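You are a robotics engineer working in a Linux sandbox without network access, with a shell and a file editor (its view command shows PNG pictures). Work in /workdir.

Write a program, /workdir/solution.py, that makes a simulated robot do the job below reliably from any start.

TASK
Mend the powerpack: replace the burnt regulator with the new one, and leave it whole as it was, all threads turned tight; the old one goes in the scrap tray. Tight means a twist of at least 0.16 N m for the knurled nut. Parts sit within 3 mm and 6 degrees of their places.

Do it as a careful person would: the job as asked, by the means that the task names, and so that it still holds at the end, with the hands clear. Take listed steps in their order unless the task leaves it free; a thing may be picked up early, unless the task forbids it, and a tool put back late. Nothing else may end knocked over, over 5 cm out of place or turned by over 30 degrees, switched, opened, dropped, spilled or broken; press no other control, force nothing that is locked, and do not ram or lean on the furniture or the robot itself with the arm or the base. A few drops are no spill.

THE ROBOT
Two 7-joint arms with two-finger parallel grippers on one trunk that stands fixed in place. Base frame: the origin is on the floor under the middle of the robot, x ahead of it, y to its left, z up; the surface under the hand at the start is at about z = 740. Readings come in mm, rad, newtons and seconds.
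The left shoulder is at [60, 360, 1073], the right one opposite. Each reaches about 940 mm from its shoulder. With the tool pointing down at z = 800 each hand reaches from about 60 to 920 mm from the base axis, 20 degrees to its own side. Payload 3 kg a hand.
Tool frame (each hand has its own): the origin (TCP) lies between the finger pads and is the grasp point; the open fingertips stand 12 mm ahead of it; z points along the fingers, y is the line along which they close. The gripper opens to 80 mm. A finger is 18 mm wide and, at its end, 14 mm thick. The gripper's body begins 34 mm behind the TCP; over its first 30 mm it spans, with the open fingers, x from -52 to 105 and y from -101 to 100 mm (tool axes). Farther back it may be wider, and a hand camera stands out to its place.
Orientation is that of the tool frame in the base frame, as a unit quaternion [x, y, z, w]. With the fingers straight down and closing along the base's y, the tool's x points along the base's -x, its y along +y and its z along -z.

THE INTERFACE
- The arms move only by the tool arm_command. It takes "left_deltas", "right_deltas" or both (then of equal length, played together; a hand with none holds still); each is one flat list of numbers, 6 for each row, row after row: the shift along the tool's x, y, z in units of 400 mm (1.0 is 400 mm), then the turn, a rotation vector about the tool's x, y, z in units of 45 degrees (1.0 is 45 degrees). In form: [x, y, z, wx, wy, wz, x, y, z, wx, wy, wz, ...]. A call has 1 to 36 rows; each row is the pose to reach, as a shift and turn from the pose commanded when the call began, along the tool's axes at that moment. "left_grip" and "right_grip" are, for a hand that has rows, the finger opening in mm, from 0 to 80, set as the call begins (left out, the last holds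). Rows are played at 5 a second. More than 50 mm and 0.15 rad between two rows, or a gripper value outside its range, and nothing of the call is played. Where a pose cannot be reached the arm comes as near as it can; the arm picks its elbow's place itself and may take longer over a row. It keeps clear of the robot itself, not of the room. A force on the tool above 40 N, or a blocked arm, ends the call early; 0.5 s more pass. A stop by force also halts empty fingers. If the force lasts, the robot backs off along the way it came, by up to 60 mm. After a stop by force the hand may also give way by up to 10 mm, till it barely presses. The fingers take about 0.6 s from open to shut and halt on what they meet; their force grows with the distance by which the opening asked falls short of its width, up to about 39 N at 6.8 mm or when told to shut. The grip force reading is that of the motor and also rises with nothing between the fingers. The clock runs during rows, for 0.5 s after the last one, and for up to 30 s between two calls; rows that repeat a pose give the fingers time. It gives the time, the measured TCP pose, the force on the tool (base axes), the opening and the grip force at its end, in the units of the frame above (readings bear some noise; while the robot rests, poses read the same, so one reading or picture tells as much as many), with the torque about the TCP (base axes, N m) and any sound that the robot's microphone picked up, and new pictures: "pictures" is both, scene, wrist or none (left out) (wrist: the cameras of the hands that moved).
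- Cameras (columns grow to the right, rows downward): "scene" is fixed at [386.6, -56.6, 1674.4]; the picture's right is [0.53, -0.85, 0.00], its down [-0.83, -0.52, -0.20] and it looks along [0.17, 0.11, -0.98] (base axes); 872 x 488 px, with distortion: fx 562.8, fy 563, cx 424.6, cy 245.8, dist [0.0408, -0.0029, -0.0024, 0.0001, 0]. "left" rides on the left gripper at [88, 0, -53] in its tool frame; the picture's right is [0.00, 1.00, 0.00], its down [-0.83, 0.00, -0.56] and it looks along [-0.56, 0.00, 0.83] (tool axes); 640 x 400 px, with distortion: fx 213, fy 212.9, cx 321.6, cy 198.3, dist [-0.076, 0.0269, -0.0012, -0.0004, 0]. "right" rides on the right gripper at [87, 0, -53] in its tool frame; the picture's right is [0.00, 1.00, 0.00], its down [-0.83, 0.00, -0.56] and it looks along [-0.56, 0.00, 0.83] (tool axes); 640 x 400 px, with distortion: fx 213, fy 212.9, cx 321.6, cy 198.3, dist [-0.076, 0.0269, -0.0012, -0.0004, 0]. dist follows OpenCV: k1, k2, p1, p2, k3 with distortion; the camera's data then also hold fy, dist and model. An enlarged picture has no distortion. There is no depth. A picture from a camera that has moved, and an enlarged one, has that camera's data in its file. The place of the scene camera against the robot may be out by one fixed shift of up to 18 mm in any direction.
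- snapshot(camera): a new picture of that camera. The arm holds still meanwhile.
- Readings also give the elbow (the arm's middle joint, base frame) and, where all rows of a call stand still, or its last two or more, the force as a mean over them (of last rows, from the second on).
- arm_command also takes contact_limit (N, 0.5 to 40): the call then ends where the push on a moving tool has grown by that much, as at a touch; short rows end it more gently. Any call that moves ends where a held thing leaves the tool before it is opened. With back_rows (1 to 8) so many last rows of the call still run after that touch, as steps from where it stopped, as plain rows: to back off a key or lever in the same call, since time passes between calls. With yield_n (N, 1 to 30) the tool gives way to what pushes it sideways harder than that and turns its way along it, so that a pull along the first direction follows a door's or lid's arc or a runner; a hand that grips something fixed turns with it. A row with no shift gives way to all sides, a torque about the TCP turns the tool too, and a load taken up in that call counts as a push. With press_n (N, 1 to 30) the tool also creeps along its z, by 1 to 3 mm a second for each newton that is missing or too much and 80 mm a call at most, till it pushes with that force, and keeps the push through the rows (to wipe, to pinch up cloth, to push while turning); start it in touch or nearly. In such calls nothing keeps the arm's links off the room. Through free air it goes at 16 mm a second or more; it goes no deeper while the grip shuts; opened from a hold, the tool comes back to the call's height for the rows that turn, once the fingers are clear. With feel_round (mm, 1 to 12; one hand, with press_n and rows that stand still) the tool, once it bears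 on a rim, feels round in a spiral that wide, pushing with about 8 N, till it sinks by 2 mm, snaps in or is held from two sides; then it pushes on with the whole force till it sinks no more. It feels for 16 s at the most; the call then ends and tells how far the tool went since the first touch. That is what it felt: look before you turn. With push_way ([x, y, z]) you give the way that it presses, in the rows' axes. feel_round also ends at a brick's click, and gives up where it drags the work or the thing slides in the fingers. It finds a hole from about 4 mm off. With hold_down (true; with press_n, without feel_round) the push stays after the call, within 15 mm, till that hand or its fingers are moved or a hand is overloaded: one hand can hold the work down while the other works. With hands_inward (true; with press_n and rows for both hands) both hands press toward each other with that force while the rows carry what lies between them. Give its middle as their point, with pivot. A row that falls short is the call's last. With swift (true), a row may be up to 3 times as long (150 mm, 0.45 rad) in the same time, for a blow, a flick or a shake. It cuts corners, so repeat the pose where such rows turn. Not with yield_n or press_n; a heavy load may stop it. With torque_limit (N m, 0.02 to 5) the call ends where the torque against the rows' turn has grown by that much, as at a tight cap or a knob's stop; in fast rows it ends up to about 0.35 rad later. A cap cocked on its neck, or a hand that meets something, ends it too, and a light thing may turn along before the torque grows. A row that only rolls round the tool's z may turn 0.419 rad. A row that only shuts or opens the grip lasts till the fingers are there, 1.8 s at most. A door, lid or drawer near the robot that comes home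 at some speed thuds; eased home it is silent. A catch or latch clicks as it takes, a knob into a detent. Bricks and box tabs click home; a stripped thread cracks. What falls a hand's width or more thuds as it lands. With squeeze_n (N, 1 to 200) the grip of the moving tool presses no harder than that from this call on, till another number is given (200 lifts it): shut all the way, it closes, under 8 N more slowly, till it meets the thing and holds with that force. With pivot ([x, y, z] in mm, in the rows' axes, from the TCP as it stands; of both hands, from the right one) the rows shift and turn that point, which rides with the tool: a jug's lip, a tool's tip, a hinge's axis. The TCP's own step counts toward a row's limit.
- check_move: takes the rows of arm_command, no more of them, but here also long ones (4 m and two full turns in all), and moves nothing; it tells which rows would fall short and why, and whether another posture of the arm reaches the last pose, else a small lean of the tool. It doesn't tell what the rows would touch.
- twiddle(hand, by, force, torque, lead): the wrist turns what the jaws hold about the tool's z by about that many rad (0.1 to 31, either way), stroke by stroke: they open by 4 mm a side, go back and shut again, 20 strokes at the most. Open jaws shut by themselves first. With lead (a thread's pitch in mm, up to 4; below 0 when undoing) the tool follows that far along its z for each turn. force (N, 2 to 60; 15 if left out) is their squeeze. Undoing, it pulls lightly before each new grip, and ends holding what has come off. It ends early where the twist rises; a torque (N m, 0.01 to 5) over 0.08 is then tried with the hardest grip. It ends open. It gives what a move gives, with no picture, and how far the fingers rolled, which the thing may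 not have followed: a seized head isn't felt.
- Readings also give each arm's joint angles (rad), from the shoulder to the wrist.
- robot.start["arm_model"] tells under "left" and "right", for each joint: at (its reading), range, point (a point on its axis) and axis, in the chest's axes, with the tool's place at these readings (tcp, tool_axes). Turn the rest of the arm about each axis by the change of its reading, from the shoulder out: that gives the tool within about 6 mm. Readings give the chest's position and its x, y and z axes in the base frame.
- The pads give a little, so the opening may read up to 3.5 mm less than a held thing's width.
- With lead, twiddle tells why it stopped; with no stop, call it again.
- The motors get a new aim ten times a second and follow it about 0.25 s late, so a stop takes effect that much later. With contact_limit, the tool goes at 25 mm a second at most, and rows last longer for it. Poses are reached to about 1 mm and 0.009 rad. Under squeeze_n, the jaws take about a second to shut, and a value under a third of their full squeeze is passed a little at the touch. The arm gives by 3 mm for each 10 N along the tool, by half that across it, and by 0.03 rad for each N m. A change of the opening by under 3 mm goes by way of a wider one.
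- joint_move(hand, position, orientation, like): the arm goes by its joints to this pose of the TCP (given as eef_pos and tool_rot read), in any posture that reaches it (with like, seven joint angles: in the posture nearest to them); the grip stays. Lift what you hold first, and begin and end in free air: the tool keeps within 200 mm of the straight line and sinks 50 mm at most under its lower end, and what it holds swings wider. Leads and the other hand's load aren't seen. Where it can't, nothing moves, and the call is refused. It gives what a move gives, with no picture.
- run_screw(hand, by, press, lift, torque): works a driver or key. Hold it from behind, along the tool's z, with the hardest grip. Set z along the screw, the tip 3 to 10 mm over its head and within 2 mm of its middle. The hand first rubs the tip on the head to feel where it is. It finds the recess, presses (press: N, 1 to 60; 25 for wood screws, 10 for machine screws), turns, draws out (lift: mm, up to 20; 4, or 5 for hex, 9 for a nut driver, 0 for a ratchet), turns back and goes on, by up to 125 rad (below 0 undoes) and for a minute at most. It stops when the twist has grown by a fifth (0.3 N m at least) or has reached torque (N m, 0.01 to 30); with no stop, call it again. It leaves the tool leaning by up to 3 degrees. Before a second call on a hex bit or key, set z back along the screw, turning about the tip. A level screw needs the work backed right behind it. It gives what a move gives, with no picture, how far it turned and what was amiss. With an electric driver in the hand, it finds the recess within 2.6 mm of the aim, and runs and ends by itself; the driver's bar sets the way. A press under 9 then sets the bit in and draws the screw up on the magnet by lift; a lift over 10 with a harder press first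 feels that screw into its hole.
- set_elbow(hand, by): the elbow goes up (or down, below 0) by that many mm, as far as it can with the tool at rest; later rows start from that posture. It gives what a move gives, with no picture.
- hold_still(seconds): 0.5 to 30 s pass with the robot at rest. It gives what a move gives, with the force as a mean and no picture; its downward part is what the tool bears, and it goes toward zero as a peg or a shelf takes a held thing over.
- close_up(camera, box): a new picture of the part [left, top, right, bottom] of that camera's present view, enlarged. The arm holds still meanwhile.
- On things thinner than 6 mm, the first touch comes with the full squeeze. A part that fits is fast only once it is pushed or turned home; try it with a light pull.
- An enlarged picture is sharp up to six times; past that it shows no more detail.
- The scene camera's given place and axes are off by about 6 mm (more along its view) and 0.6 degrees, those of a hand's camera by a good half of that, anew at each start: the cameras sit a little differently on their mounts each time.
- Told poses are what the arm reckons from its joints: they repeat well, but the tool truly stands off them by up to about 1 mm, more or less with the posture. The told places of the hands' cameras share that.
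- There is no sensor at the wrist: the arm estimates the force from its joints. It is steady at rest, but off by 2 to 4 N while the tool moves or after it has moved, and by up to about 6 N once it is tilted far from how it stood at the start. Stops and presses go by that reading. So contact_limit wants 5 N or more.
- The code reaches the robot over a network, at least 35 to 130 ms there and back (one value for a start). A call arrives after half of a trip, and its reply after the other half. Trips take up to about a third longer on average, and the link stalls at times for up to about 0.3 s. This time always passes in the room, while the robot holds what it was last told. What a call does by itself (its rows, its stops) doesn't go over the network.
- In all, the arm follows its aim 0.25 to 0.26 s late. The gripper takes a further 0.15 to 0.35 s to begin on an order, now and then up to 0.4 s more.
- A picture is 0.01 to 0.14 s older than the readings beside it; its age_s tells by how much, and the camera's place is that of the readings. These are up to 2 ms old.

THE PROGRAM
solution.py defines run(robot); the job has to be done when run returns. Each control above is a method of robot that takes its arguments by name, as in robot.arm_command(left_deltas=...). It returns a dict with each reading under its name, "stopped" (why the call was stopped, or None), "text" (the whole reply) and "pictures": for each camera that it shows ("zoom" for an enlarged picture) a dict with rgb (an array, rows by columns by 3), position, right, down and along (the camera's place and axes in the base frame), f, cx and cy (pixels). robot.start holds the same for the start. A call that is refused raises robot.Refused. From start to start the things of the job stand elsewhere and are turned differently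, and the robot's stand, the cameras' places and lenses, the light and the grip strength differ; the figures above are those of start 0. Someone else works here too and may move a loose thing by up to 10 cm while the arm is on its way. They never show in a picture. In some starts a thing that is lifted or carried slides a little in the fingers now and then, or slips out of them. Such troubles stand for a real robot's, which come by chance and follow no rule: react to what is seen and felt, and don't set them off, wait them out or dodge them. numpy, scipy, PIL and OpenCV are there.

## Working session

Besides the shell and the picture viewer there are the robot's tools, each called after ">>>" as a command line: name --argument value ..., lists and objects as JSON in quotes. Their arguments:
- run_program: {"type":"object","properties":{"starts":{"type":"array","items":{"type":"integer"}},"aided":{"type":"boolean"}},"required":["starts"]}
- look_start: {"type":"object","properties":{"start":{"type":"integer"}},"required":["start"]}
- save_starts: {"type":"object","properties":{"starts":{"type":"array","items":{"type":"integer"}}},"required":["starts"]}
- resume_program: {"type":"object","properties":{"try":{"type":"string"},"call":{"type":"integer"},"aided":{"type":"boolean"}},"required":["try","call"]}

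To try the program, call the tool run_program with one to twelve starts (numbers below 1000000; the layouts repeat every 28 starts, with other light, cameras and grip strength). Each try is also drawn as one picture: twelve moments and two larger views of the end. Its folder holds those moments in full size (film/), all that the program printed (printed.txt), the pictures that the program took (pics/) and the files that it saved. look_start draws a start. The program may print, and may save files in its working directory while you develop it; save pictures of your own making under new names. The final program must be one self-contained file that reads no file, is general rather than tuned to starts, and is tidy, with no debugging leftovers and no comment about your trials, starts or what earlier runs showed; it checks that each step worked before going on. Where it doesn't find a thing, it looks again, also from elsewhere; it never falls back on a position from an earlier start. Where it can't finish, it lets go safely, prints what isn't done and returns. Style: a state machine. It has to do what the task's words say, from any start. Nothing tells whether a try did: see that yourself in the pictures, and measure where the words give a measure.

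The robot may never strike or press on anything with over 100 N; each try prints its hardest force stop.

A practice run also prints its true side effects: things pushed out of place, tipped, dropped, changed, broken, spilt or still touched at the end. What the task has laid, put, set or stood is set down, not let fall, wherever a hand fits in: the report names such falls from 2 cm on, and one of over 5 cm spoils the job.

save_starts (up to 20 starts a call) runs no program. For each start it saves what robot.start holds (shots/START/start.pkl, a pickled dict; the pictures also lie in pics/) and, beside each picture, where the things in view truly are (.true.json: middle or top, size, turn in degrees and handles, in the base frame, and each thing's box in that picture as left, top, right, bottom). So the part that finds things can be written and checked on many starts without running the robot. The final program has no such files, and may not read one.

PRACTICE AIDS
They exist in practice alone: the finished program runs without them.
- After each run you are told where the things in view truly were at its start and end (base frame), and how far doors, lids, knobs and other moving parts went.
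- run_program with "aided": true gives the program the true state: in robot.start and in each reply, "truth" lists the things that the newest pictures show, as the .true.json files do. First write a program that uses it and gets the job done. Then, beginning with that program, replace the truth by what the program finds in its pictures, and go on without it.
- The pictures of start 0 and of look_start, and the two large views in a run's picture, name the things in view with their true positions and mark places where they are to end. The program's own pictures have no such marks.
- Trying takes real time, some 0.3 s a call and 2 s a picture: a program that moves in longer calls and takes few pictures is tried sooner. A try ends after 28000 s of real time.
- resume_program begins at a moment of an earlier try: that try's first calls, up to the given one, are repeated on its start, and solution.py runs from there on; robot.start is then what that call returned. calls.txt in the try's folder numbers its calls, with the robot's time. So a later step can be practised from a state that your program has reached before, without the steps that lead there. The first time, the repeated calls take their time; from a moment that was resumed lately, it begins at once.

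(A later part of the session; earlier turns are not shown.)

```bash
cd /workdir; cat dev/src/50_plan*
```

```text
# ---------------------------------------------------------------- planning

RELAY_COST = 12.0       # what it is worth to spare laying a thing down on its way
BRUSH_COST = 100.0      # and to spare a grasp in which a finger may brush something
TOPPLED = 30 * DEG      # a part that leans more has to be set upright first
MOST_LEAN = 51 * DEG    # of a hand that does so
WIDEST = 80             # opening of the fingers
NUT_OPENING = 32        # narrow enough for the fingers to pass the cover's vent
LONGEST_SHIFT = 42.0    # how far the pack may be moved to make room for the hand


@dataclass
class Grasp:
    arm: Arm
    hold: np.ndarray    # the tool's pose in the thing's frame, once the fingers are shut
    width: float        # of the thing between the shut fingers
    opening: int = NUT_OPENING
    skew: float = 0.0   # how far the fingers turn the thing as they shut
    lean: float = 0.0   # how far the tool leans about the line that they shut along
    cost: float = 0.0

    @property
    def openings(self):
        """The fingers need room both where they come down and where they shut."""
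        return self.opening, round(self.width)

    def tool(self, pose):
        """Where the open hand goes to take a thing at this pose."""
        return spun(pose @ self.hold, self.skew)


@dataclass
class Plan:
    grasp: Grasp = None
    goal: np.ndarray = None
    cost: float = math.inf
    relay: bool = False


@dataclass
class Strokes:
    arm: Arm = None
    first: float = 0.0  # the tool's heading where an undoing stroke begins
    last: float = 0.0   # and where it ends
    cost: float = math.inf


def is_upright(grasp):
    """Whether a grasp leans little enough for work on the pack."""
    return abs(grasp.lean) < 11 * DEG


class Scene:
    """What is known of the table and its things, and how the arms can get at them."""

    def __init__(self, arms):
        self.arms, self.table = arms, None
        self.base, self.cover, self.nut = make_base(), make_cover(), make_nut()
        self.sink, self.tray = make_sink(), make_tray()
        self.old = make_regulator("burnt regulator", BROWN, LIGHTER, DARKER, DARKER)
        self.new = make_regulator("new regulator", BLUE, MORE_RED, -MORE_BLUE, BLUER)
        self.things = [self.base, self.old, self.new, self.sink, self.cover, self.nut, self.tray]
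        for thing in (self.old, self.sink, self.cover, self.nut):
            thing.seated = True
        self.undone = 0.0       # the turns by which the nut is undone
        self.tried = []         # the held thing, wherever it could not be set down

    def seat_of(self, thing):
        raised = PITCH * max(self.undone, 0) if thing is self.nut else 0
        return shifted(self.base.pose @ make_pose(thing.seat), UP * raised)

    def anchor(self):
        """The part that shows where the pack stands."""
        return self.cover if self.cover.seated else self.base

    def note(self, thing, pose):
        """Keep where a thing is; the pack takes its seated parts along."""
        if thing is self.anchor():
            self.base.pose, self.base.lost = levelled(pose, TABLE_Z), False
            for part in self.things:
                if part.seated:
                    part.pose, part.lost = self.seat_of(part), False
        thing.pose, thing.lost = pose, False

    def others(self, thing):
        return [other for other in self.things if other.name != thing.name and not other.lost]

    def heights(self, thing):
        """Over the table, the heights at which a thing's foot may be."""
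        if thing.seated:
            return [thing.seat[2]]
        return [0, thing.seat[2], thing.seat[2] + thing.entry] if thing.fallen else [0]

    def on_seat(self, thing):
        miss = offset(self.seat_of(thing), thing.pose)
        return np.linalg.norm(miss[:3]) < 2.5 and np.linalg.norm(miss[3:]) < 4 * DEG

    def in_tray(self, thing):
        corners = carry(inverse(self.tray.pose) @ thing.pose, thing.corners())
        return bool(np.all(np.abs(corners[:, :2]) < (66, 51)) and corners[:, 2].min() < 14)

    def on_table(self, thing):
        return not thing.fallen and thing.pose[2, 3] < TABLE_Z + 2

    def settle(self, thing):
        """Judge whether a fallen thing has come to rest on its seat, or level on something."""
        if thing is self.nut and apart(thing.pose, self.seat_of(thing)) < 8:
            raised = thing.pose[2, 3] - TABLE_Z - thing.seat[2]
            self.undone = float(np.clip(raised / PITCH, 0, THREAD_TURNS))
            thing.seated, thing.fallen = True, False
        elif thing.seat and self.on_seat(thing):
            thing.seated, thing.fallen = True, False
        elif tilt_of(thing.pose) < (8 if thing.round else 3) * DEG:
            underside, floor = carry(thing.pose, thing.underside() * 0.7), TABLE_Z
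            for other in self.others(thing):
                x, y, _ = carry(inverse(other.pose), underside).T
                for at_x, at_y, length, width, top in other.blocks:
                    if np.any((np.abs(x - at_x) < length / 2) & (np.abs(y - at_y) < width / 2)):
                        floor = max(floor, other.pose[2, 3] + top)
            if abs(thing.pose[2, 3] - floor) < 6:
                yaw = yaw_of(self.base.pose if thing.round else thing.pose)
                thing.pose, thing.fallen = flat_pose(*thing.pose[:2, 3], floor, yaw), False

    def wall_cost(self, points):
        wall = self.table.to_wall(points).min()
        return math.inf if wall < 4 else (max(18 - wall, 0) / 3) ** 2

    def tightness(self, points, thing):
        """A cost that grows as the points near the wall or other things, and is infinite if they touch."""
        gap = min(room(points, self.others(thing)), HEIGHT_WORTH * (points[:, 2].min() - TABLE_Z))
        return math.inf if gap < 0 else self.wall_cost(points) + max(6 - gap, 0) + BRUSH_COST * (gap < 1.5)

    def effort(self, arm, tool, openings, thing):
        """The cost of a tool pose for the arm, and for the hand at the worst of these openings."""
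        strain = float(arm.strain(tool))
        if strain == math.inf:
            return strain
        return strain + max(self.tightness(arm.hull(tool, opening), thing) for opening in openings)

    @lru_cache
    def grasps(self, thing):
        """Ways to hold a thing from above: turned, skewed to its sides or leaning."""
        x, z, length, width = thing.handle
        own = replace(thing, pose=np.eye(4))
        turns, skews = (range(0, 360, 15), [0]) if thing.round else (range(0, 360, 90), range(-30, 31, 15))
        found = []
        for turn, skew, lean in product(turns, skews, (0, -10, 10, -20, 20, -30, 30)):
            dip = 9 * math.sin(abs(lean) * DEG) - 12 * (1 - math.cos(lean * DEG))
            hold = tool_down((x, 0, z + dip), turn * DEG) @ make_pose(turn=(0, lean * DEG, 0))
            lengthwise = turn % 180 == 90 and not thing.round
            between, beside = (length, width) if lengthwise else (width, length)
            opening = round(between * math.cos(skew * DEG) + beside * math.sin(abs(skew) * DEG) + 9)
            cost = 0.4 * abs(lean) + abs(skew) + 7 * lengthwise + (turn != 0) * x / 25
            found += [Grasp(arm, hold, between, opening, skew * DEG, lean * DEG, cost) for arm in self.arms
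                      if room(arm.hull(spun(hold, skew * DEG), opening), [own]) > 1.5]
        return found

    def table_spots(self, thing, reserved=()):
        """Poses on the table for a thing, with costs that keep it handy and out of the way."""
        places = self.table.grid(16).reshape(-1, 3)
        yaws = yaw_of(thing.pose) + np.arange(0, 360, 15) * DEG
        poses = poses_at(places, [flat_pose(0, 0, 0, yaw) for yaw in yaws])
        length, width, height = thing.size
        points = carry_all(poses, box_points(spaced(length / 2, 30), spaced(width / 2, 30), [0]))
        rim = self.table.to_rim(points).min(1)
        costs = np.where(rim > 25, (np.maximum(70 - rim, 0) / 20) ** 2, np.inf)
        costs += (np.maximum(125 - self.table.to_wall(poses[:, :3, 3]), 0) / 20) ** 2
        costs += np.linalg.norm(poses[:, :2, 3] - thing.pose[:2, 3], axis=1) / 100
        for other in (*self.others(thing), *self.tried, *reserved):
            if not other.seated:
                gap = room(points, [replace(other, blocks=[(0, 0, *other.size)])])
                wanted = 85 if (height > 50) != (other.size[2] > 50) else 50
                costs += np.where(gap > 18, (np.maximum(wanted - gap, 0) / 15) ** 2, np.inf)
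        return poses[np.isfinite(costs)], costs[np.isfinite(costs)]

    def nut_spots(self, nut):
        """Table spots that leave the best one to the cover, which is harder to place."""
        plan = self.plan(self.cover, self.table_spots(self.cover), is_upright)
        return self.table_spots(nut, [replace(self.cover, pose=plan.goal, seated=False)])

    def tray_spots(self, thing):
        """Poses in the tray, level or tipped towards a shoulder so that a hand reaches further."""
        places = carry(self.tray.pose, box_points(spaced(36, 9), spaced(21, 7), [4]))
        poses, costs = [], []
        for arm, lean in [(self.arms[0], 0), *product(self.arms, (8, 16, 24))]:
            axis = np.cross(UP, arm.shoulder - self.tray.pose[:3, 3])
            tipped = make_pose(turn=axis / np.linalg.norm(axis) * lean * DEG)
            some = poses_at(places, [tipped @ spun(self.tray.pose, turn * DEG) for turn in range(0, 360, 15)])
            corners = carry(inverse(self.tray.pose), carry_all(some, thing.corners()))
            some[:, 2, 3] += 4 - corners[..., 2].min(1)
            spare = np.min((62, 47) - np.abs(corners[..., :2]), (1, 2))
            poses.append(some[spare > 7])
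            costs.append(0.15 * lean + (np.maximum(28 - spare[spare > 7], 0) / 10) ** 2)
        return np.vstack(poses), np.concatenate(costs)

    def seat_spots(self, thing):
        turns = range(0, 360, 15) if thing.round else [0]
        return np.array([spun(self.seat_of(thing), turn * DEG) for turn in turns]), np.zeros(len(turns))

    def takes(self, thing):
        """The grasps that can take a thing where it lies, with what that costs."""
        grasps = [replace(grasp, cost=grasp.cost + 3 * grasp.arm.parked
                          + self.effort(grasp.arm, grasp.tool(thing.pose), grasp.openings, thing))
                  for grasp in self.grasps(thing) if not (thing.seated and grasp.skew)]
        return [grasp for grasp in grasps if grasp.cost < math.inf]

    def cheapest(self, thing, grasps, goals, costs, extra=lambda k: 0):
        """The best pair of a grasp and a goal; extra gives a further cost of the k-th goal."""
        best = Plan()
        for grasp in sorted(grasps, key=lambda grasp: grasp.cost):
            if grasp.cost + costs.min(initial=np.inf) >= best.cost:
                break
            tools = goals @ grasp.hold
            totals = grasp.cost + costs + grasp.arm.strain(tools)
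            for k in np.argsort(totals)[:400]:
                if totals[k] >= best.cost:
                    break
                total = totals[k] + self.tightness(grasp.arm.hull(tools[k], grasp.width + 9), thing)
                if total < best.cost and total + extra(k) < best.cost:
                    best = Plan(grasp, goals[k], total + extra(k))
        return best

    def resting_place(self, arm, spots):
        """The best of the spots for what the arm holds."""
        grasp = Grasp(arm, inverse(arm.held), arm.width)
        goal = self.cheapest(arm.load, [grasp], *spots).goal
        if goal is None:
            raise Setback(f"there is no place for the {arm.load.name}")
        return goal

    def plan(self, thing, spots, suits):
        """How to bring a thing to one of the spots by a grasp that suits, or else to a handier place."""
        takes = [grasp for grasp in self.takes(thing) if is_upright(grasp) or not thing.seated]
        direct = self.cheapest(thing, filter(suits, takes), *spots)
        if direct.cost < RELAY_COST:
            return direct
        stops, costs = self.table_spots(thing)
        seconds = [grasp for grasp in self.grasps(thing) if is_upright(grasp) and not grasp.skew and suits(grasp)]
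        onward = np.array([self.cheapest(thing, [grasp], *spots).cost + grasp.arm.strain(stops @ grasp.hold)
                           for grasp in seconds])

        @lru_cache(None)
        def cramped(k):
            grasp = seconds[np.argmin(onward[:, k])]
            return self.tightness(grasp.arm.hull(stops[k] @ grasp.hold, grasp.opening), thing)

        relay = self.cheapest(thing, takes, stops, costs + onward.min(0) + RELAY_COST, cramped)
        best = min(direct, replace(relay, relay=True), key=lambda plan: plan.cost)
        if best.grasp is None:
            raise Setback(f"no hand can move the {thing.name} from where it lies")
        return best

    def tipping(self, thing, top):
        """How to turn a toppled part, whose top points that way, furthest towards upright."""
        ways = []
        for grasp, angle in product(self.takes(thing), range(-80, 81, 5)):
            turn = make_pose(turn=grasp.hold[:3, 1] * angle * DEG)
            turn = shifted(turn, UP * (1 - carry(turn, thing.edges.at)[:, 2].min()))
            if (not grasp.skew and abs(grasp.lean + angle * DEG) < MOST_LEAN
                    and grasp.arm.hull(turn @ grasp.hold, grasp.opening)[:, 2].min() > 1):
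                # It falls the last of the way by itself, and most easily about its longest side.
                left = max(math.acos(np.clip(turn[2, :3] @ top, -1, 1)) / DEG, 25)
                ways.append((replace(grasp, cost=grasp.cost + 2 * left - grasp.width), turn))
        (spots, costs), best = self.table_spots(thing), Plan()
        for grasp, turn in sorted(ways, key=lambda way: way[0].cost):
            if grasp.cost + costs.min(initial=np.inf) < best.cost:
                best = min(best, self.cheapest(thing, [grasp], spots @ turn, costs), key=lambda plan: plan.cost)
        if best.grasp is None:
            raise Setback(f"no hand can turn the {thing.name} over where it lies")
        return best

    def strokes(self):
        """The best way to turn the nut."""
        place = carry(self.seat_of(self.nut), (0, 0, self.nut.handle[1]))
        best = Strokes()
        for arm in self.arms:
            x, y, _ = arm.shoulder - place
            yaws = math.atan2(y, x) + np.arange(*arm.rolls, 5 * DEG)
            costs = [self.effort(arm, tool_down(place, yaw), [NUT_OPENING], self.nut) for yaw in yaws]
            for first, steps in product(range(len(yaws)), range(6, 32)):
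                cost = max(costs[first:first + steps + 1]) + 200 / steps + 2 * arm.parked
                if first + steps < len(yaws) and cost < best.cost:
                    best = Strokes(arm, yaws[first], yaws[first + steps], cost)
        return best

    def handiness(self):
        """What the hardest work on the pack costs where it stands: the regulator and the nut."""
        swap = min(grasp.arm.strain(tool) + self.wall_cost(grasp.arm.hull(tool, grasp.opening))
                   for grasp in self.grasps(self.old) if grasp.cost < 2
                   for tool in [grasp.tool(self.seat_of(self.old))])
        return swap + self.strokes().cost

    def roomier_place(self, home):
        """A pose of the pack near its home that lets the hands in, or None if it stands well enough."""
        anchor, now = self.anchor(), self.base.pose
        least, best = self.handiness() - 8, None
        if least < 16:
            return None
        loose = [thing for thing in self.others(self.base) if not thing.seated]
        stood = anchor.pose
        for turn, length, spin in product(range(-75, 76, 25), (14, 28, LONGEST_SHIFT), (0, -15, 15)):
            shift = heading(yaw_of(self.table.pose) - math.pi / 2 + turn * DEG) * length
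            pose = shifted(spun(home, spin * DEG), shift)
            if room(carry(pose, self.base.underside()), loose) > 8:
                self.note(anchor, pose @ inverse(now) @ stood)
                cost = self.handiness() + 0.1 * length + 0.1 * abs(spin)
                if cost < least:
                    least, best = cost, pose
        self.note(anchor, stood)
        return best

    def pack_grasp(self, goal):
        """The grasp on the nut by which the closed pack is best moved to this pose."""
        def cost(grasp):
            tool = goal @ inverse(self.base.pose) @ self.nut.pose @ grasp.hold
            return grasp.cost + grasp.arm.strain(tool) + self.wall_cost(grasp.arm.hull(tool, grasp.opening))

        grasp = min(self.takes(self.nut), key=cost, default=None)
        if grasp is None or cost(grasp) == math.inf:
            raise Setback("no hand can move the pack from where it stands")
        return grasp

    def lookout(self, arm, along):
        """A tool pose high over the table, that share of the way from its middle to its end."""
        place = carry(self.table.pose, (along * self.table.half[0], -80, 240))
        x, y, _ = arm.shoulder - place
        return arm.drawn_in(tool_down(place, math.atan2(y, x)), WRIST_EASY - 30)

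    def vantage(self, thing):
        """An arm and its tool pose for a close and clear view of the thing."""
        middle = carry(thing.pose, thing.middle)

        def cost(view):
            arm, tool = view
            sight = np.linspace(middle, (tool @ arm.mount)[:3, 3], 12)[1:]
            return (arm.strain(tool) + 3 * arm.parked + self.wall_cost(arm.hull(tool, WIDEST))
                    + max(15 - room(sight, self.others(thing)), 0) + math.dist(tool[:2, 3], middle[:2]) / 5)

        views = [(arm, arm.drawn_in(tool_down(middle + UP * 95, turn * DEG), WRIST_EASY))
                 for arm in self.arms for turn in range(0, 360, 20)]
        view = min(views, key=cost)
        if cost(view) == math.inf:
            raise Setback(f"the {thing.name} lies out of reach")
        return view
```

```bash
cd /workdir; cat dev/src/60_crew*
```

```text
# ---------------------------------------------------------------- handling things

TRAVEL_Z = TABLE_Z + 95     # clear of all that stands on the table
HOVER = 70.0                # over a grasp, the height from which the camera has a good view
NEAR = 22.0                 # and the height at which the fingertips just clear the thing
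SURE = 0.5                  # the share of a thing's edges that has to match
SURER = 0.6                 # and of one that may lie any way up
FIRM, HARDEST = 25, 200     # squeezes

# How a held thing may stray in the tool's axes; the nut lies in the grooves of the pads.
IN_HAND = (6, 0.3, 6, 0.01, 0.15, 0.01)
IN_GROOVES = (0.15, 0.15, 6, 0.005, 0.02, 0.005)

# Where else a part is tried that does not go on its seat, in the base's axes.
FEELERS = ((0, 0), (-0.9, 0), (0.9, 0), (0, -0.9), (0, 0.9), (0, 0))


class Crew:
    """Both arms at the table: they look, pick up, lay down and seat."""

    def __init__(self, robot):
        self.robot = robot
        self.arms = [Arm(robot, hand) for hand in ("left", "right")]
        self.scene = Scene(self.arms)

    # ------------------------------------------------------------ getting about

    @staticmethod
    def must(arm, arrived, doing):
        if not arrived:
            raise Setback(f"the {arm.hand} arm stopped {doing}: {arm.reading['stopped'] or 'out of reach'}")

    @staticmethod
    def above(arm, tool):
        """The tool pose raised till hand and load clear all that is on the table."""
        return shifted(tool, UP * max(TRAVEL_Z - arm.bulk(tool)[:, 2].min(), 0))

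    def hover(self, arm, tool):
        return self.above(arm, shifted(tool, UP * HOVER))

    def fly(self, arm, goal, grip=None):
        """Go up, then across, clear of the wall and within reach, to a goal in free air."""
        table, start = self.scene.table, self.above(arm, arm.aim)
        if start[2, 3] > arm.aim[2, 3] + 4:
            self.must(arm, arm.move(start, 20), "rising")

        def wall(tool):
            return table.to_wall(arm.bulk(tool)).min()

        keep, poses = min(wall(start), wall(goal), 25), [arm.aim]
        reach = max(arm.posture(start)[0], arm.posture(goal)[0], WRIST_EASY)
        for pose in path(start, goal, 30, spin=arm.spin_between(start, goal)):
            pose = arm.drawn_in(self.above(arm, pose), reach)
            pose = shifted(pose, table.pose[:3, 1] * min(wall(pose) - keep, 0))
            poses += path(poses[-1], pose, 45, 0.145)
        self.must(arm, arm.play(poses[1:], grip), "on its way")

    def park(self, arm):
        self.fly(arm, tool_down((305, 271 * arm.side, 1150), -arm.side * 150 * DEG))
        arm.parked = True

    def travel(self, arm, goal, grip=None):
        for other in self.arms:
            if other is not arm and not other.parked:
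                self.park(other)
        arm.parked = False
        self.fly(arm, goal, grip)

    # ------------------------------------------------------------ looking

    def overview(self):
        """The view of the scene camera."""
        picture = self.robot.snapshot(camera="scene")["pictures"]["scene"]
        return View(picture, camera_pose(picture))

    def glance(self, arm, thing, pose, doubt, slack=STANDING):
        """The pose of a thing within doubt (mm) of this one, from an enlarged picture, or None."""
        picture = arm.zoom(carry(pose, thing.corners(doubt + 3)))
        if picture is None:
            return None
        fit = match(arm.view(picture), thing, pose, doubt, ASKEW if thing.fallen else slack)
        return fit.pose if fit.share >= SURE and fit.matched >= 16 else None

    def examine(self, arm, thing, pose):
        """The fit of a fallen part near this pose, whichever way up it lies, or None."""
        picture = arm.zoom(carry(pose, thing.corners(14)))
        fit = picture and recognise(arm.view(picture), thing, pose)
        return fit if fit and fit.share >= SURER and fit.matched >= 16 else None

    def spot(self, views, thing):
        """The pose of a thing that shows in the arms' present views, or None."""
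        scene = self.scene
        found = [(score, guess, arm) for arm, view in views.items() for foot in scene.heights(thing)
                 for score, guess in sightings(view, thing, scene.table, foot, scene.others(thing))]
        found = sorted(found, key=lambda sighting: -sighting[0])[:5]
        if thing.fallen and thing.solid:
            fits = list(filter(None, (self.examine(arm, thing, guess) for _, guess, arm in found)))
            return max(fits, key=lambda fit: fit.merit).pose if fits else None
        for _, guess, arm in found:
            if thing.twofold and thing.pose is not None and guess[:3, 0] @ thing.pose[:3, 0] < 0:
                guess = spun(guess, math.pi)
            pose = self.glance(arm, thing, guess, 8)
            if pose is not None:
                return pose
        return None

    def find(self, thing, views=None):
        """Seek a thing from where the hands are, and then from one lookout after another."""
        thing.lost = True
        lookouts = [(arm, tool) for arm in sorted(self.arms, key=lambda arm: arm.parked)
                    for tool in (self.scene.lookout(arm, along) for along in (0, 0.55, -0.55))
                    if arm.strain(tool) < math.inf]
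        pose = self.spot(views or {arm: arm.snapshot() for arm in self.arms if not arm.parked}, thing)
        while pose is None:
            if not lookouts:
                thing.fallen = bool(thing.seat) and not thing.seated
                raise Setback(f"the {thing.name} is nowhere to be seen")
            arm, tool = lookouts.pop(0)
            self.travel(arm, tool)
            pose = self.spot({arm: arm.snapshot()}, thing)
        self.scene.note(thing, pose)

    def locate(self, thing):
        """Find a thing that was lost, and see from close by how a fallen one lies."""
        if thing.lost:
            self.find(thing)
        if thing.fallen:
            arm, tool = self.scene.vantage(thing)
            self.travel(arm, tool, WIDEST)
            fit = thing.solid and self.examine(arm, thing, thing.pose)
            if fit:
                thing.pose = fit.pose
            if tilt_of(thing.pose) < TOPPLED:
                self.watch(arm, thing, 3 if fit else 8)
                self.scene.settle(thing)

    def review(self):
        """See anew where the loose things lie."""
        for thing in self.scene.others(self.scene.base):
            if not thing.seated and not thing.fallen:
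                self.find(thing)

    def watch(self, arm, thing, doubt):
        """Bring a thing's pose up to date; where it is gone, find it and begin the step anew."""
        pose = self.glance(arm, thing, thing.pose, doubt)
        if pose is None:
            if thing in self.scene.things:
                self.find(self.scene.anchor() if thing.seated else thing)
            raise Setback(f"the {thing.name} was not where it had been seen")
        self.scene.note(thing, pose)

    def check_load(self, arm):
        """Measure how the held thing sits in the fingers; False if the picture leaves that open."""
        thing = arm.load
        if not arm.holds():
            raise Setback(f"the {thing.name} has slipped from the fingers")
        view = arm.view(arm.zoom(carry(arm.pose @ arm.held, thing.corners(9))), load_hidden=False)
        grooved = thing is self.scene.nut
        aside, leans = ([0], [0]) if grooved else (spaced(9, 1.5), range(-18, 19, 3))
        starts = [view.tool @ make_pose(shift, (0, lean * DEG, 0))
                  for shift in box_points(aside, [0], np.arange(-6, 15, 1.5)) for lean in leans]
        fit = view.best_fit(thing.edges.moved(arm.held), view.tool, starts, IN_GROOVES if grooved else IN_HAND)
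        if fit.share >= SURE:
            arm.held = inverse(view.tool) @ fit.pose @ arm.held
        return fit.share >= SURE

    # ------------------------------------------------------------ picking up and letting go

    def reach_for(self, thing, grasp):
        """Bring the open fingers round a thing."""
        arm, scene, planned = grasp.arm, self.scene, thing.pose
        self.travel(arm, self.hover(arm, grasp.tool(planned)), grasp.opening)
        if thing.seated and thing is not scene.anchor():
            self.watch(arm, scene.anchor(), 8)
        self.watch(arm, thing, 8)
        tool = grasp.tool(thing.pose)
        if planned[:3, 0] @ thing.pose[:3, 0] < 0.8 or scene.effort(arm, tool, grasp.openings, thing) == math.inf:
            raise Setback(f"the {thing.name} lies otherwise than was planned for")
        self.must(arm, arm.move(shifted(tool, UP * NEAR), 15), "coming down")
        self.watch(arm, thing, 2)
        tool = grasp.tool(thing.pose)
        over = shifted(tool, UP * NEAR)
        self.must(arm, arm.play([over] + path(over, tool, 5), contact_limit=8), f"at the {thing.name}")

    @staticmethod
    def grip(arm, thing, width, squeeze):
        arm.set_fingers(0, squeeze_n=squeeze)
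        if not -3.5 < arm.gap - width < 2:
            raise Setback(f"the fingers did not close on the {thing.name}")

    def take(self, thing, grasp):
        """Lift the thing that is between the fingers, and see that it came along."""
        arm = grasp.arm
        self.grip(arm, thing, grasp.width, HARDEST if thing is self.scene.cover else FIRM)
        arm.load, arm.held, arm.width = thing, inverse(grasp.hold), arm.gap
        down, guided = arm.aim, 6 if self.scene.on_table(thing) else thing.entry + 4
        if not arm.rise(guided, 5, contact_limit=12, free=False) and arm.holds():
            arm.load = None
            arm.move(down, 5, contact_limit=20, free=False)
            raise Setback(f"the {thing.name} does not come free")
        thing.seated = thing.fallen = False
        self.must(arm, arm.move(self.above(arm, arm.aim), 20), f"lifting the {thing.name}")
        self.check_load(arm)

    def fetch(self, thing, spots, suits):
        """Take up a thing by a grasp that suits one of its spots; gives the arm and that spot."""
        scene = self.scene
        for _ in range(3):
            plan = scene.plan(thing, spots(thing), suits)
            arm, goal = plan.grasp.arm, plan.goal
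            if spots == scene.seat_spots and not plan.relay and not thing.fallen:
                # The pack is measured now, by the same hand, while that is still empty.
                stood = scene.base.pose
                self.travel(arm, self.hover(arm, goal @ plan.grasp.hold), plan.grasp.opening)
                self.watch(arm, scene.anchor(), 8)
                goal = scene.base.pose @ inverse(stood) @ goal
            self.reach_for(thing, plan.grasp)
            self.take(thing, plan.grasp)
            if not plan.relay:
                return arm, goal
            self.lay(arm, goal)
        raise Setback(f"no grasp suits the {thing.name}")

    def release(self, arm):
        """Open the fingers and draw the hand up and off."""
        if arm.shut:
            arm.set_fingers(round(arm.gap + 9))
        arm.load = None
        self.must(arm, arm.rise(NEAR, 8, contact_limit=10), "leaving")
        self.must(arm, arm.move(self.above(arm, shifted(arm.aim, UP * (HOVER - NEAR))), 25), "leaving")

    def let_go(self):
        """Leave both hands empty and clear of the table; what they hold is set down."""
        for arm in self.arms:
            thing = arm.load
            if thing:
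                thing.pose = arm.pose @ arm.held
                if arm.holds():
                    self.lay(arm, self.scene.resting_place(arm, self.scene.table_spots(thing)))
                else:
                    arm.load, thing.lost, thing.fallen = None, True, True
            if self.above(arm, arm.aim)[2, 3] > arm.aim[2, 3] + 4:
                self.release(arm)

    # ------------------------------------------------------------ putting down

    def descend(self, arm, goal, height):
        """Bring the held thing down to that height over its goal, and measure it again."""
        tool = goal @ inverse(arm.held)
        over = at_height(tool, arm.aim[2, 3])
        poses = path(arm.aim, over, 10) + path(over, shifted(tool, UP * height), 5)
        self.must(arm, arm.play(poses, contact_limit=8), f"lowering the {arm.load.name}")
        self.check_load(arm)

    @staticmethod
    def touch_down(arm, goal, height, push):
        """From that height, let the held thing down till it bears; gives how far over its goal it is."""
        tool = goal @ inverse(arm.held)
        over = shifted(tool, UP * height)
        arm.play(path(arm.aim, over, 5) + path(over, shifted(tool, UP * -3.5), 1.5), contact_limit=push, free=False)
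        if not arm.holds():
            raise Setback(f"the {arm.load.name} has slipped from the fingers")
        arm.aim = arm.pose
        return arm.pose[2, 3] - tool[2, 3]

    def set_down(self, arm, goal):
        """Bring the held thing to a goal on the table or in the tray, and let go once it bears."""
        thing = arm.load
        self.travel(arm, self.above(arm, goal @ inverse(arm.held)))
        self.check_load(arm)
        self.scene.tried.append(replace(thing, pose=goal))
        self.descend(arm, goal, 6)
        if self.touch_down(arm, goal, 6, 6) > 4:
            raise Setback(f"something is in the way of the {thing.name}")
        self.scene.tried.clear()
        thing.pose = levelled(goal, carry(goal, thing.underside())[:, 2].min())
        self.release(arm)

    def lay(self, arm, goal):
        """Set the held thing down, and see that it stays there."""
        thing = arm.load
        self.set_down(arm, goal)
        self.watch(arm, thing, 8)

    def make_ready(self, thing):
        """Locate a part; a toppled one is tipped from face to face till it stands upright."""
        for _ in range(6):
            self.locate(thing)
            if tilt_of(thing.pose) < TOPPLED:
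                return
            if not thing.solid:
                break
            lying, top = thing.as_it_lies()
            self.scene.settle(lying)
            plan = self.scene.tipping(lying, top)
            thing.lost = True
            self.reach_for(lying, plan.grasp)
            self.take(lying, plan.grasp)
            self.set_down(plan.grasp.arm, plan.goal)
        raise Setback(f"the {thing.name} does not come upright")

    def insert(self, arm, goal, caught=lambda: True):
        """Bring the held part down on its seat; caught is a further test that it is there."""
        thing, anchor = arm.load, self.scene.anchor()
        self.travel(arm, self.hover(arm, goal @ inverse(arm.held)))
        known = self.check_load(arm) or thing.round
        if not known or carry(arm.held, (thing.handle[0], 0, thing.size[2]))[2] > 7:
            raise Setback(f"the {thing.name} does not sit well enough in the fingers")
        if thing is not self.scene.cover:
            seen = self.glance(arm, anchor, anchor.pose, 3)
            if seen is None or apart(seen, anchor.pose) > 4:
                raise Setback("the pack has been moved")
        clear = thing.entry + 4
        self.descend(arm, goal, clear)
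        for feeler in FEELERS:
            aside = self.scene.base.pose[:3, :2] @ feeler
            height = self.touch_down(arm, shifted(goal, aside), clear, 9)
            self.check_load(arm)
            if height < 2 and tilt_of(arm.pose @ arm.held) < 3 * DEG and caught():
                return
            self.must(arm, arm.rise(clear - height, 5, free=False), f"lifting the {thing.name}")
            self.check_load(arm)
        raise Setback(f"the {thing.name} does not go on its seat")
```

```bash
cd /workdir; cat dev/src/70_job*; cat dev/hook.py dev/build.py dev/sub.py
```

```text
# ---------------------------------------------------------------- the job

TIGHT = 0.3             # N m: the twist to which the nut is turned, well over what counts as tight
LEAST_TIGHT = 0.2       # and what will do where the fingers slip before that
MOST_SETBACKS = 9       # in any one state


class State(Enum):
    """The steps of the job, in their order."""
    SURVEY = "find the table and the things on it"
    MAKE_ROOM = "draw the pack off the wall if the hands need the room"
    UNDO_NUT = "undo the nut and lay it aside"
    LIFT_COVER = "lay the cover aside"
    LIFT_SINK = "lay the heat sink aside"
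    SCRAP_OLD = "put the burnt regulator in the scrap tray"
    FIT_NEW = "seat the new regulator"
    FIT_SINK = "seat the heat sink"
    FIT_COVER = "seat the cover"
    START_NUT = "start the nut on its thread"
    TIGHTEN_NUT = "turn the nut tight"
    PUT_BACK = "put the pack back where it stood"
    WITHDRAW = "take the hands clear"
    DONE = "nothing"

    def onward(self):
        """This state and those after it."""
        states = list(State)
        return states[states.index(self):]


class Job(Crew):
    """One method for each state; it ends well or raises a Setback."""

    def __init__(self, robot):
        super().__init__(robot)
        self.home = None        # the pose that the pack was drawn away from

    def survey(self):
        scene = self.scene
        unsure = [arm for arm in self.arms if not arm.calibrate()]
        views = {arm: arm.snapshot() for arm in self.arms}
        scene.table = Table.find(views.values()) or Table.find([self.overview()])
        if scene.table is None:
            raise Setback("the table is not in sight")
        for arm in unsure:
            self.travel(arm, scene.lookout(arm, 0))
            arm.calibrate()
        for thing in (scene.cover, scene.new, scene.tray):
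            self.find(thing, None if any(arm.parked for arm in self.arms) else views)

    def make_room(self):
        home = self.scene.base.pose if self.home is None else self.home
        goal = self.scene.roomier_place(home)
        if goal is not None:
            self.home = home
            self.move_pack(goal, 6)

    def undo_nut(self):
        scene, nut = self.scene, self.scene.nut
        self.make_ready(nut)
        if not nut.seated:
            self.lay_aside(nut, scene.nut_spots)
            return
        arm, sweep = self.reach_for_nut(undoing=True)
        while True:
            self.stroke(arm, -sweep, HARDEST if scene.undone < 0.3 else FIRM, 0.4)
            if scene.undone > THREAD_TURNS - 1.5 and self.nut_is_free(arm):
                break
            if scene.undone > 3 * THREAD_TURNS:
                raise Setback("the nut does not come off")
            self.swing_back(arm, sweep)
        scene.undone = THREAD_TURNS
        hold = tool_down((0, 0, nut.handle[1]), 0)
        nut.pose = arm.aim @ inverse(hold)
        self.take(nut, Grasp(arm, hold, arm.gap))
        self.lay(arm, scene.resting_place(arm, scene.nut_spots(nut)))

    def lift_cover(self):
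        self.lay_aside(self.scene.cover, self.scene.table_spots)

    def lift_sink(self):
        self.lay_aside(self.scene.sink, self.scene.table_spots)

    def scrap_old(self):
        scene, old, tray = self.scene, self.scene.old, self.scene.tray
        self.locate(tray)
        self.locate(old)
        # One that has slipped into the tray is set down anew only where that is easy.
        easy = tilt_of(old.pose) < TOPPLED and any(grasp.cost < BRUSH_COST for grasp in scene.takes(old))
        if easy or not scene.in_tray(old):
            self.make_ready(old)
            arm, goal = self.fetch(old, scene.tray_spots, lambda grasp: True)
            goal = inverse(tray.pose) @ goal
            self.travel(arm, self.above(arm, tray.pose @ goal @ inverse(arm.held)))
            self.watch(arm, tray, 12)
            self.lay(arm, tray.pose @ goal)
            self.watch(arm, tray, 4)
        if not scene.in_tray(old):
            raise Setback("the burnt regulator is not in the tray")
        scene.things.remove(old)

    def fit_new(self):
        self.fit(self.scene.new)

    def fit_sink(self):
        self.fit(self.scene.sink)

    def fit_cover(self):
        self.fit(self.scene.cover)

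    def start_nut(self):
        scene, nut = self.scene, self.scene.nut
        self.make_ready(nut)
        if nut.seated:
            # It has slipped on to its stud, and may sit cocked there.
            self.undo_nut()
        scene.undone = THREAD_TURNS
        strokes = self.strokes()
        arm, goal = self.fetch(nut, scene.seat_spots, lambda grasp: grasp.arm is strokes.arm and not grasp.lean)
        sweep = strokes.last - strokes.first

        def takes_thread():
            arm.roll(sweep, 0.14, press_n=4, free=False)
            if arm.holds() and not self.nut_is_free(arm):
                return True
            arm.roll(-sweep, free=False)
            return False

        self.insert(arm, spun(goal, strokes.last - yaw_of(goal @ inverse(arm.held))), takes_thread)
        nut.seated, scene.undone = True, THREAD_TURNS - sweep / math.tau
        self.release(arm)

    def tighten_nut(self):
        scene = self.scene
        arm, sweep = self.reach_for_nut(undoing=False)
        while scene.undone > 0:
            turned = self.stroke(arm, min(sweep, math.tau * scene.undone + 0.1), FIRM, 0.3, 0.25)
            self.swing_back(arm, -turned)
            if turned < 0.1:
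                break
        self.twist_home(arm, sweep)

    def put_back(self):
        if self.home is not None:
            self.move_pack(self.home, 1.5)
            if self.scene.strokes().arm:
                self.twist_home(*self.reach_for_nut(undoing=False))

    def withdraw(self):
        for arm in self.arms:
            if self.scene.table and not arm.parked:
                self.park(arm)

    # ------------------------------------------------------------ what the states share

    def lay_aside(self, part, spots):
        self.make_ready(part)
        if not self.scene.on_table(part):
            self.lay(*self.fetch(part, spots, is_upright))

    def fit(self, part):
        scene = self.scene
        self.make_ready(part)
        if part.seated:
            return
        arm, goal = self.fetch(part, scene.seat_spots, is_upright)
        self.insert(arm, goal)
        part.pose, part.fallen = goal, True
        self.release(arm)
        self.watch(arm, part, 3)
        scene.settle(part)
        if not part.seated:
            raise Setback(f"the {part.name} is not on its seat")

    def move_pack(self, goal, within):
        """Carry the closed pack by its nut, just off the table, till it stands that near the goal."""
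        scene, nut = self.scene, self.scene.nut
        while np.linalg.norm(offset(scene.base.pose, goal) * (1, 1, 0, 0, 0, 40)) > within:
            grasp = scene.pack_grasp(goal)
            arm = grasp.arm
            self.reach_for(nut, grasp)
            self.grip(arm, nut, grasp.width, HARDEST)
            start, end = arm.aim, goal @ inverse(scene.base.pose) @ arm.aim
            self.must(arm, arm.rise(12, 2, free=False), "lifting the pack")
            arm.play(path(arm.aim, shifted(end, UP * 12), 4, 0.03), free=False)
            arm.rise(start[2, 3] - 5 - arm.aim[2, 3], 1.5, contact_limit=10, free=False)
            scene.note(scene.cover, arm.pose @ inverse(start) @ scene.cover.pose)
            self.release(arm)
            self.watch(arm, scene.cover, 8)
            within += 1.5

    # ------------------------------------------------------------ the nut on its stud

    def strokes(self):
        strokes = self.scene.strokes()
        if strokes.arm is None:
            raise Setback("no hand can turn the nut where the pack stands")
        return strokes

    def reach_for_nut(self, undoing):
        """Bring the open fingers round the nut, ready for a stroke; gives the arm and its sweep."""
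        nut, strokes = self.scene.nut, self.strokes()
        nut.pose = self.scene.seat_of(nut)
        hold = tool_down((0, 0, nut.handle[1]), (strokes.first if undoing else strokes.last) - yaw_of(nut.pose))
        self.reach_for(nut, Grasp(strokes.arm, hold, nut.handle[3]))
        return strokes.arm, strokes.last - strokes.first

    def stroke(self, arm, angle, squeeze, turn, torque=None):
        """Grip the nut and turn it in rows of that turn, up to the torque; gives how far it went."""
        self.grip(arm, self.scene.nut, self.scene.nut.handle[3], squeeze)
        before = arm.aim
        arm.roll(angle, turn, free=False, **({"torque_limit": torque} if torque else {}))
        turned = offset(before, arm.aim)[5]
        self.scene.undone -= turned / math.tau
        return turned

    def swing_back(self, arm, angle):
        """Open the fingers, turn them back round the nut and follow it along its thread."""
        scene, nut = self.scene, self.scene.nut
        arm.set_fingers(NUT_OPENING)
        self.must(arm, arm.roll(angle), "turning back")
        place = (*nut.pose[:2, 3], scene.seat_of(nut)[2, 3] + nut.handle[1])
        self.must(arm, arm.move(tool_down(place, yaw_of(arm.aim))), "at the nut")

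    @staticmethod
    def nut_is_free(arm):
        """Pull lightly at the gripped nut; a free one stays raised."""
        before = arm.pose[2, 3]
        arm.rise(2.2, free=False)
        if arm.pose[2, 3] - before > 1.3:
            return True
        arm.rise(-2.2, free=False)
        return False

    def twist_home(self, arm, sweep):
        """Turn the nut slowly with the hardest grip, till twice running the twist has risen to tight."""
        sweep, twist, stops = min(sweep, 60 * DEG), TIGHT, 0
        for _ in range(20):
            turned = self.stroke(arm, sweep, HARDEST, 0.04, twist)
            stops = stops + 1 if "torque" in (arm.reading["stopped"] or "") else 0
            self.swing_back(arm, -turned)
            if stops == 2:
                self.scene.undone = 0
                self.release(arm)
                return
            if not stops and self.scene.undone < -0.25:
                twist = max(twist - 0.04, LEAST_TIGHT)
        raise Setback("the nut does not get tight")


def run(robot):
    job, state, setbacks = Job(robot), State.SURVEY, 0
    while state is not State.DONE and setbacks <= MOST_SETBACKS + 2:
        try:
            if setbacks:
                job.let_go()
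            if setbacks >= MOST_SETBACKS:
                job.withdraw()
                break
            if setbacks >= 2:
                job.review()
            getattr(job, state.name.lower())()
            state, setbacks = state.onward()[1], 0
        except (Setback, robot.Refused) as setback:
            print(f"Setback while trying to {state.value}: {setback}.")
            setbacks += 1
    if state is State.DONE:
        print("The powerpack is mended.")
    else:
        print("Not done:", "; ".join(step.value for step in state.onward()[:-1]) + ".")


# ================================================================ dev hook
import time as _time, pickle as _pickle, traceback as _tb
_log = None
_truth = {}
_now = dict(clock=0.0, n=0, job=None)
_NAMES = {"cover": "powerpack cover"}
def _say(*a):
    _log.write("%6.1f #%d " % (_now["clock"], _now["n"]) + " ".join(str(x) for x in a) + "\n"); _log.flush()
def _r(v, n=1): return "[" + " ".join("%.*f" % (n, x) for x in np.ravel(v)) + "]"
def _true(thing):
    t = _truth.get(_NAMES.get(thing.name, thing.name))
    if t is None or "centre" not in t: return None
    return flat_pose(*t["centre"][:2], t["foot_top_z"][0], t["yaw"] * DEG), t["tilt"]
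def _err(thing, pose):
    if _now["job"] and thing not in _now["job"].scene.things and pose is not None and thing.name in _truth:
        return "MID %s tilt %.1f/%s" % (_r(carry(pose, thing.middle) - _truth[thing.name]["centre"]), tilt_of(pose) / DEG, _truth[thing.name]["tilt"])
    t = _true(thing)
    if t is None or pose is None: return ""
    return "ERR %s yaw %.1f tilt %.1f/%s" % (_r(pose[:3, 3] - t[0][:3, 3]), 0 if thing.round else wrap(yaw_of(pose) - yaw_of(t[0])) / DEG, tilt_of(pose) / DEG, t[1])
class _Robot:
    def __init__(s, robot): s._r = robot; s.start = robot.start; s.Refused = robot.Refused
    def __getattr__(s, name):
        def call(**kw):
            try: r = getattr(s._r, name)(**kw)
            except s.Refused as e:
                _say("REFUSED", name, e); raise
            _now["n"] += 1; _now["clock"] = r.get("clock", _now["clock"])
            t = r.get("truth")
            if t is not None:
                for x in (t["things"] if isinstance(t, dict) else t):
                    o = _truth.get(x["name"])
                    if o and "centre" in x and np.linalg.norm(np.subtract(o["centre"], x["centre"])) > 6 and "MAKE_ROOM" != _now.get("state") != "PUT_BACK" and not any(a.load and _NAMES.get(a.load.name, a.load.name) == x["name"] for a in _now["job"].arms):
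                        _say("   TRUTH moved", x["name"], o["centre"], o["yaw"], "->", x["centre"], x["yaw"], x["tilt"])
                    _truth[x["name"]] = x
            if name in ("close_up", "snapshot"):
                _now["pic"] = list(r["pictures"].values())[0]
            elif name == "arm_command":
                h = "left" if "left_deltas" in kw else "right"
                q = Rotation.from_quat(r[h + "_tool_rot"]).as_matrix(); tab = _now["job"].scene.table
                extra = [x for x in r["text"].split("\n") if x and not x.startswith(("left", "right", "chest", "clock", "stopped", "truth"))]
                _say(" ", h[0], len(kw[h + "_deltas"]) // 6, {k: v for k, v in kw.items() if "deltas" not in k}, _r(r[h + "_eef_pos"]), "yaw %.0f" % (math.atan2(q[1, 0], q[0, 0]) / DEG),
                     "F", _r(r[h + "_wrist_force"]), "Tz %.2f" % r[h + "_ft_torque"][2], "gap", r[h + "_finger_gap"], r[h + "_gripper_force"],
                     "ELBOW %.0f" % tab.to_wall(np.array(r[h + "_elbow"])) if tab and tab.to_wall(np.array(r[h + "_elbow"])) < 110 else "",
                     "STOP " + r["stopped"][:90] if r["stopped"] else "", str(extra)[:200] if extra else "")
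            else: _say(" ", name, kw, r["text"][-200:])
            return r
        return call
def _wrap(cls, name, before=None, after=None):
    f = getattr(cls, name)
    def g(self, *a, **k):
        if before: before(self, *a, **k)
        r = f(self, *a, **k)
        if after: after(r, self, *a, **k)
        return r
    setattr(cls, name, g)
def _bf(r, self, *a, **k): _now["fit"] = r
_match = match
def match(*a, **k):
    _now["fit"] = _match(*a, **k); return _now["fit"]
_wrap(View, "best_fit", after=_bf)
def _keep(tag, **k):
    _pickle.dump(dict(pic=_now["pic"], truth=dict(_truth), **k), open("%s_%03d.pkl" % (tag, _now["n"]), "wb"))
def _gl(r, self, arm, thing, pose, doubt, *a, **k):
    f = _now["fit"]
    _say("glance", thing.name, "share %.2f/%d" % (f.share, f.shown), "NONE" if r is None else "", "step", _r(f.pose[:3, 3] - pose[:3, 3]), "%.1f" % (wrap(yaw_of(f.pose) - yaw_of(pose)) / DEG), _err(thing, f.pose), "load" if arm.load else "",
         "REL " + _r(offset(self.scene.seat_of(thing), f.pose) * [1, 1, 1, 57, 57, 57], 2) if thing.seat and self.scene.base.pose is not None and np.linalg.norm(offset(self.scene.seat_of(thing), f.pose)[:3]) < 5 and thing is not self.scene.anchor() else "")
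    if f.share < 0.62: _keep("gl", thing=thing.name, pose=pose, mount=arm.mount, gap=arm.gap, doubt=doubt)
_wrap(Crew, "glance", after=_gl)
_check = Crew.check_load
def _cl(self, arm):
    h = arm.held
    try: return _check(self, arm)
    finally:
        f = _now["fit"]; o = offset(inverse(h), inverse(arm.held))
        _say("load", arm.load.name, "share %.2f/%d" % (f.share, f.shown), "step", _r(arm.held[:3, 3] - h[:3, 3]), _r(o[3:] / DEG), _err(arm.load, arm.pose @ arm.held))
        if f.share < 0.62: _keep("ld", thing=arm.load.name, held=h, mount=arm.mount, gap=arm.gap)
Crew.check_load = _cl
_td = Crew.touch_down
def _td2(arm, goal, *a):
    r = _td(arm, goal, *a); _say("lower", arm.load.name, "height %.1f" % r, "off", _r(offset(goal, arm.pose @ arm.held) * [1, 1, 1, 57, 57, 57])); return r
Crew.touch_down = staticmethod(_td2)
_wrap(Crew, "spot", after=lambda r, s, views, thing: _say("spot", thing.name, None if r is None else _r(r[:3, 3]), _err(thing, r)))
_wrap(Arm, "calibrate", after=lambda r, s: _say("calibrate", s.hand, r, "share %.2f" % _now["fit"].share, _r(offset(MOUNT, s.mount)[:3], 2)))
_wrap(Scene, "plan", after=lambda p, s, thing, *a: _say("plan", thing.name, p.grasp.arm.hand, "turn %.0f lean %.0f skew %.0f" % (yaw_of(p.grasp.hold) / DEG, p.grasp.lean / DEG, p.grasp.skew / DEG), "cost %.0f" % p.cost, "RELAY" if p.relay else "", _r(p.goal[:3, 3], 0)))
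def _ex(r, self, arm, thing, pose):
    t = _truth.get(thing.name)
    _say("examine", thing.name, None if r is None else "share %.2f/%d merit %.0f tilt %.0f at %s" % (r.share, r.shown, r.merit, tilt_of(r.pose) / DEG, _r(carry(r.pose, thing.middle))), "TRUE %s %s" % (t["tilt"], t["centre"]) if t else "")
    if r is None or not t or abs(tilt_of(r.pose) / DEG - t["tilt"]) > 12: _keep("ex", thing=thing.name, pose=pose, mount=arm.mount, gap=arm.gap)
_wrap(Crew, "examine", after=_ex)
_wrap(Scene, "tipping", after=lambda p, s, thing, top: _say("TIP", thing.name, _r(thing.size), p.grasp.arm.hand, "turn %.0f lean %.0f by %.0f left %.0f cost %.0f" % (yaw_of(p.grasp.hold) / DEG, p.grasp.lean / DEG, tilt_of(p.goal) / DEG, math.acos(np.clip(p.goal[2, :3] @ top, -1, 1)) / DEG, p.cost), _r(p.goal[:3, 3], 0)))
_wrap(Scene, "roomier_place", after=lambda p, s, h: _say("roomier", None if p is None else _r(offset(h, p) * [1, 1, 1, 57, 57, 57], 0)))
for _s in State:
    if _s is not State.DONE: _wrap(Job, _s.name.lower(), before=lambda self, _s=_s: _now.update(state=_s.name) or _say("=====", _s.name, "turns %.2f" % self.scene.undone, "real %.0f" % (_time.time() - _now["t0"])))
_wrap(Job, "__init__", after=lambda r, self, robot: _now.update(job=self))
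_Setback_init = Setback.__init__
def _si(self, *a):
    _say("!!!!! SETBACK", *a); _Setback_init(self, *a)
Setback.__init__ = _si
_run = run
def run(robot):
    global _log
    _log = open("log.txt", "w"); _now["t0"] = _time.time()
    for x in (lambda t: t["things"] if isinstance(t, dict) else t)(robot.start.get("truth") or []): _truth[x["name"]] = x
    try: _run(_Robot(robot))
    except Exception:
        _say(_tb.format_exc()); raise
    _say("END real %.0f" % (_time.time() - _now["t0"]))
import glob,sys
src=''.join(open(f).read() for f in sorted(glob.glob('/workdir/dev/src/*.py')))
open('/workdir/dev/sol.py','w').write(src)
if len(sys.argv)>1:
    open('/workdir/solution.py','w').write(src+''.join(open('/workdir/dev/'+a+'.py').read() for a in sys.argv[1:] if a!='clean'))
def sub(f,a,b,n=1):
    p='/workdir/dev/src/'+f; s=open(p).read(); assert s.count(a)>=1,(f,a); assert n!=1 or s.count(a)==1,(f,a,s.count(a)); open(p,'w').write(s.replace(a,b))
def between(f,a,b,new):
    p='/workdir/dev/src/'+f; s=open(p).read(); i=s.index(a); j=s.index(b,i) if b else len(s); open(p,'w').write(s[:i]+new+s[j:])
```

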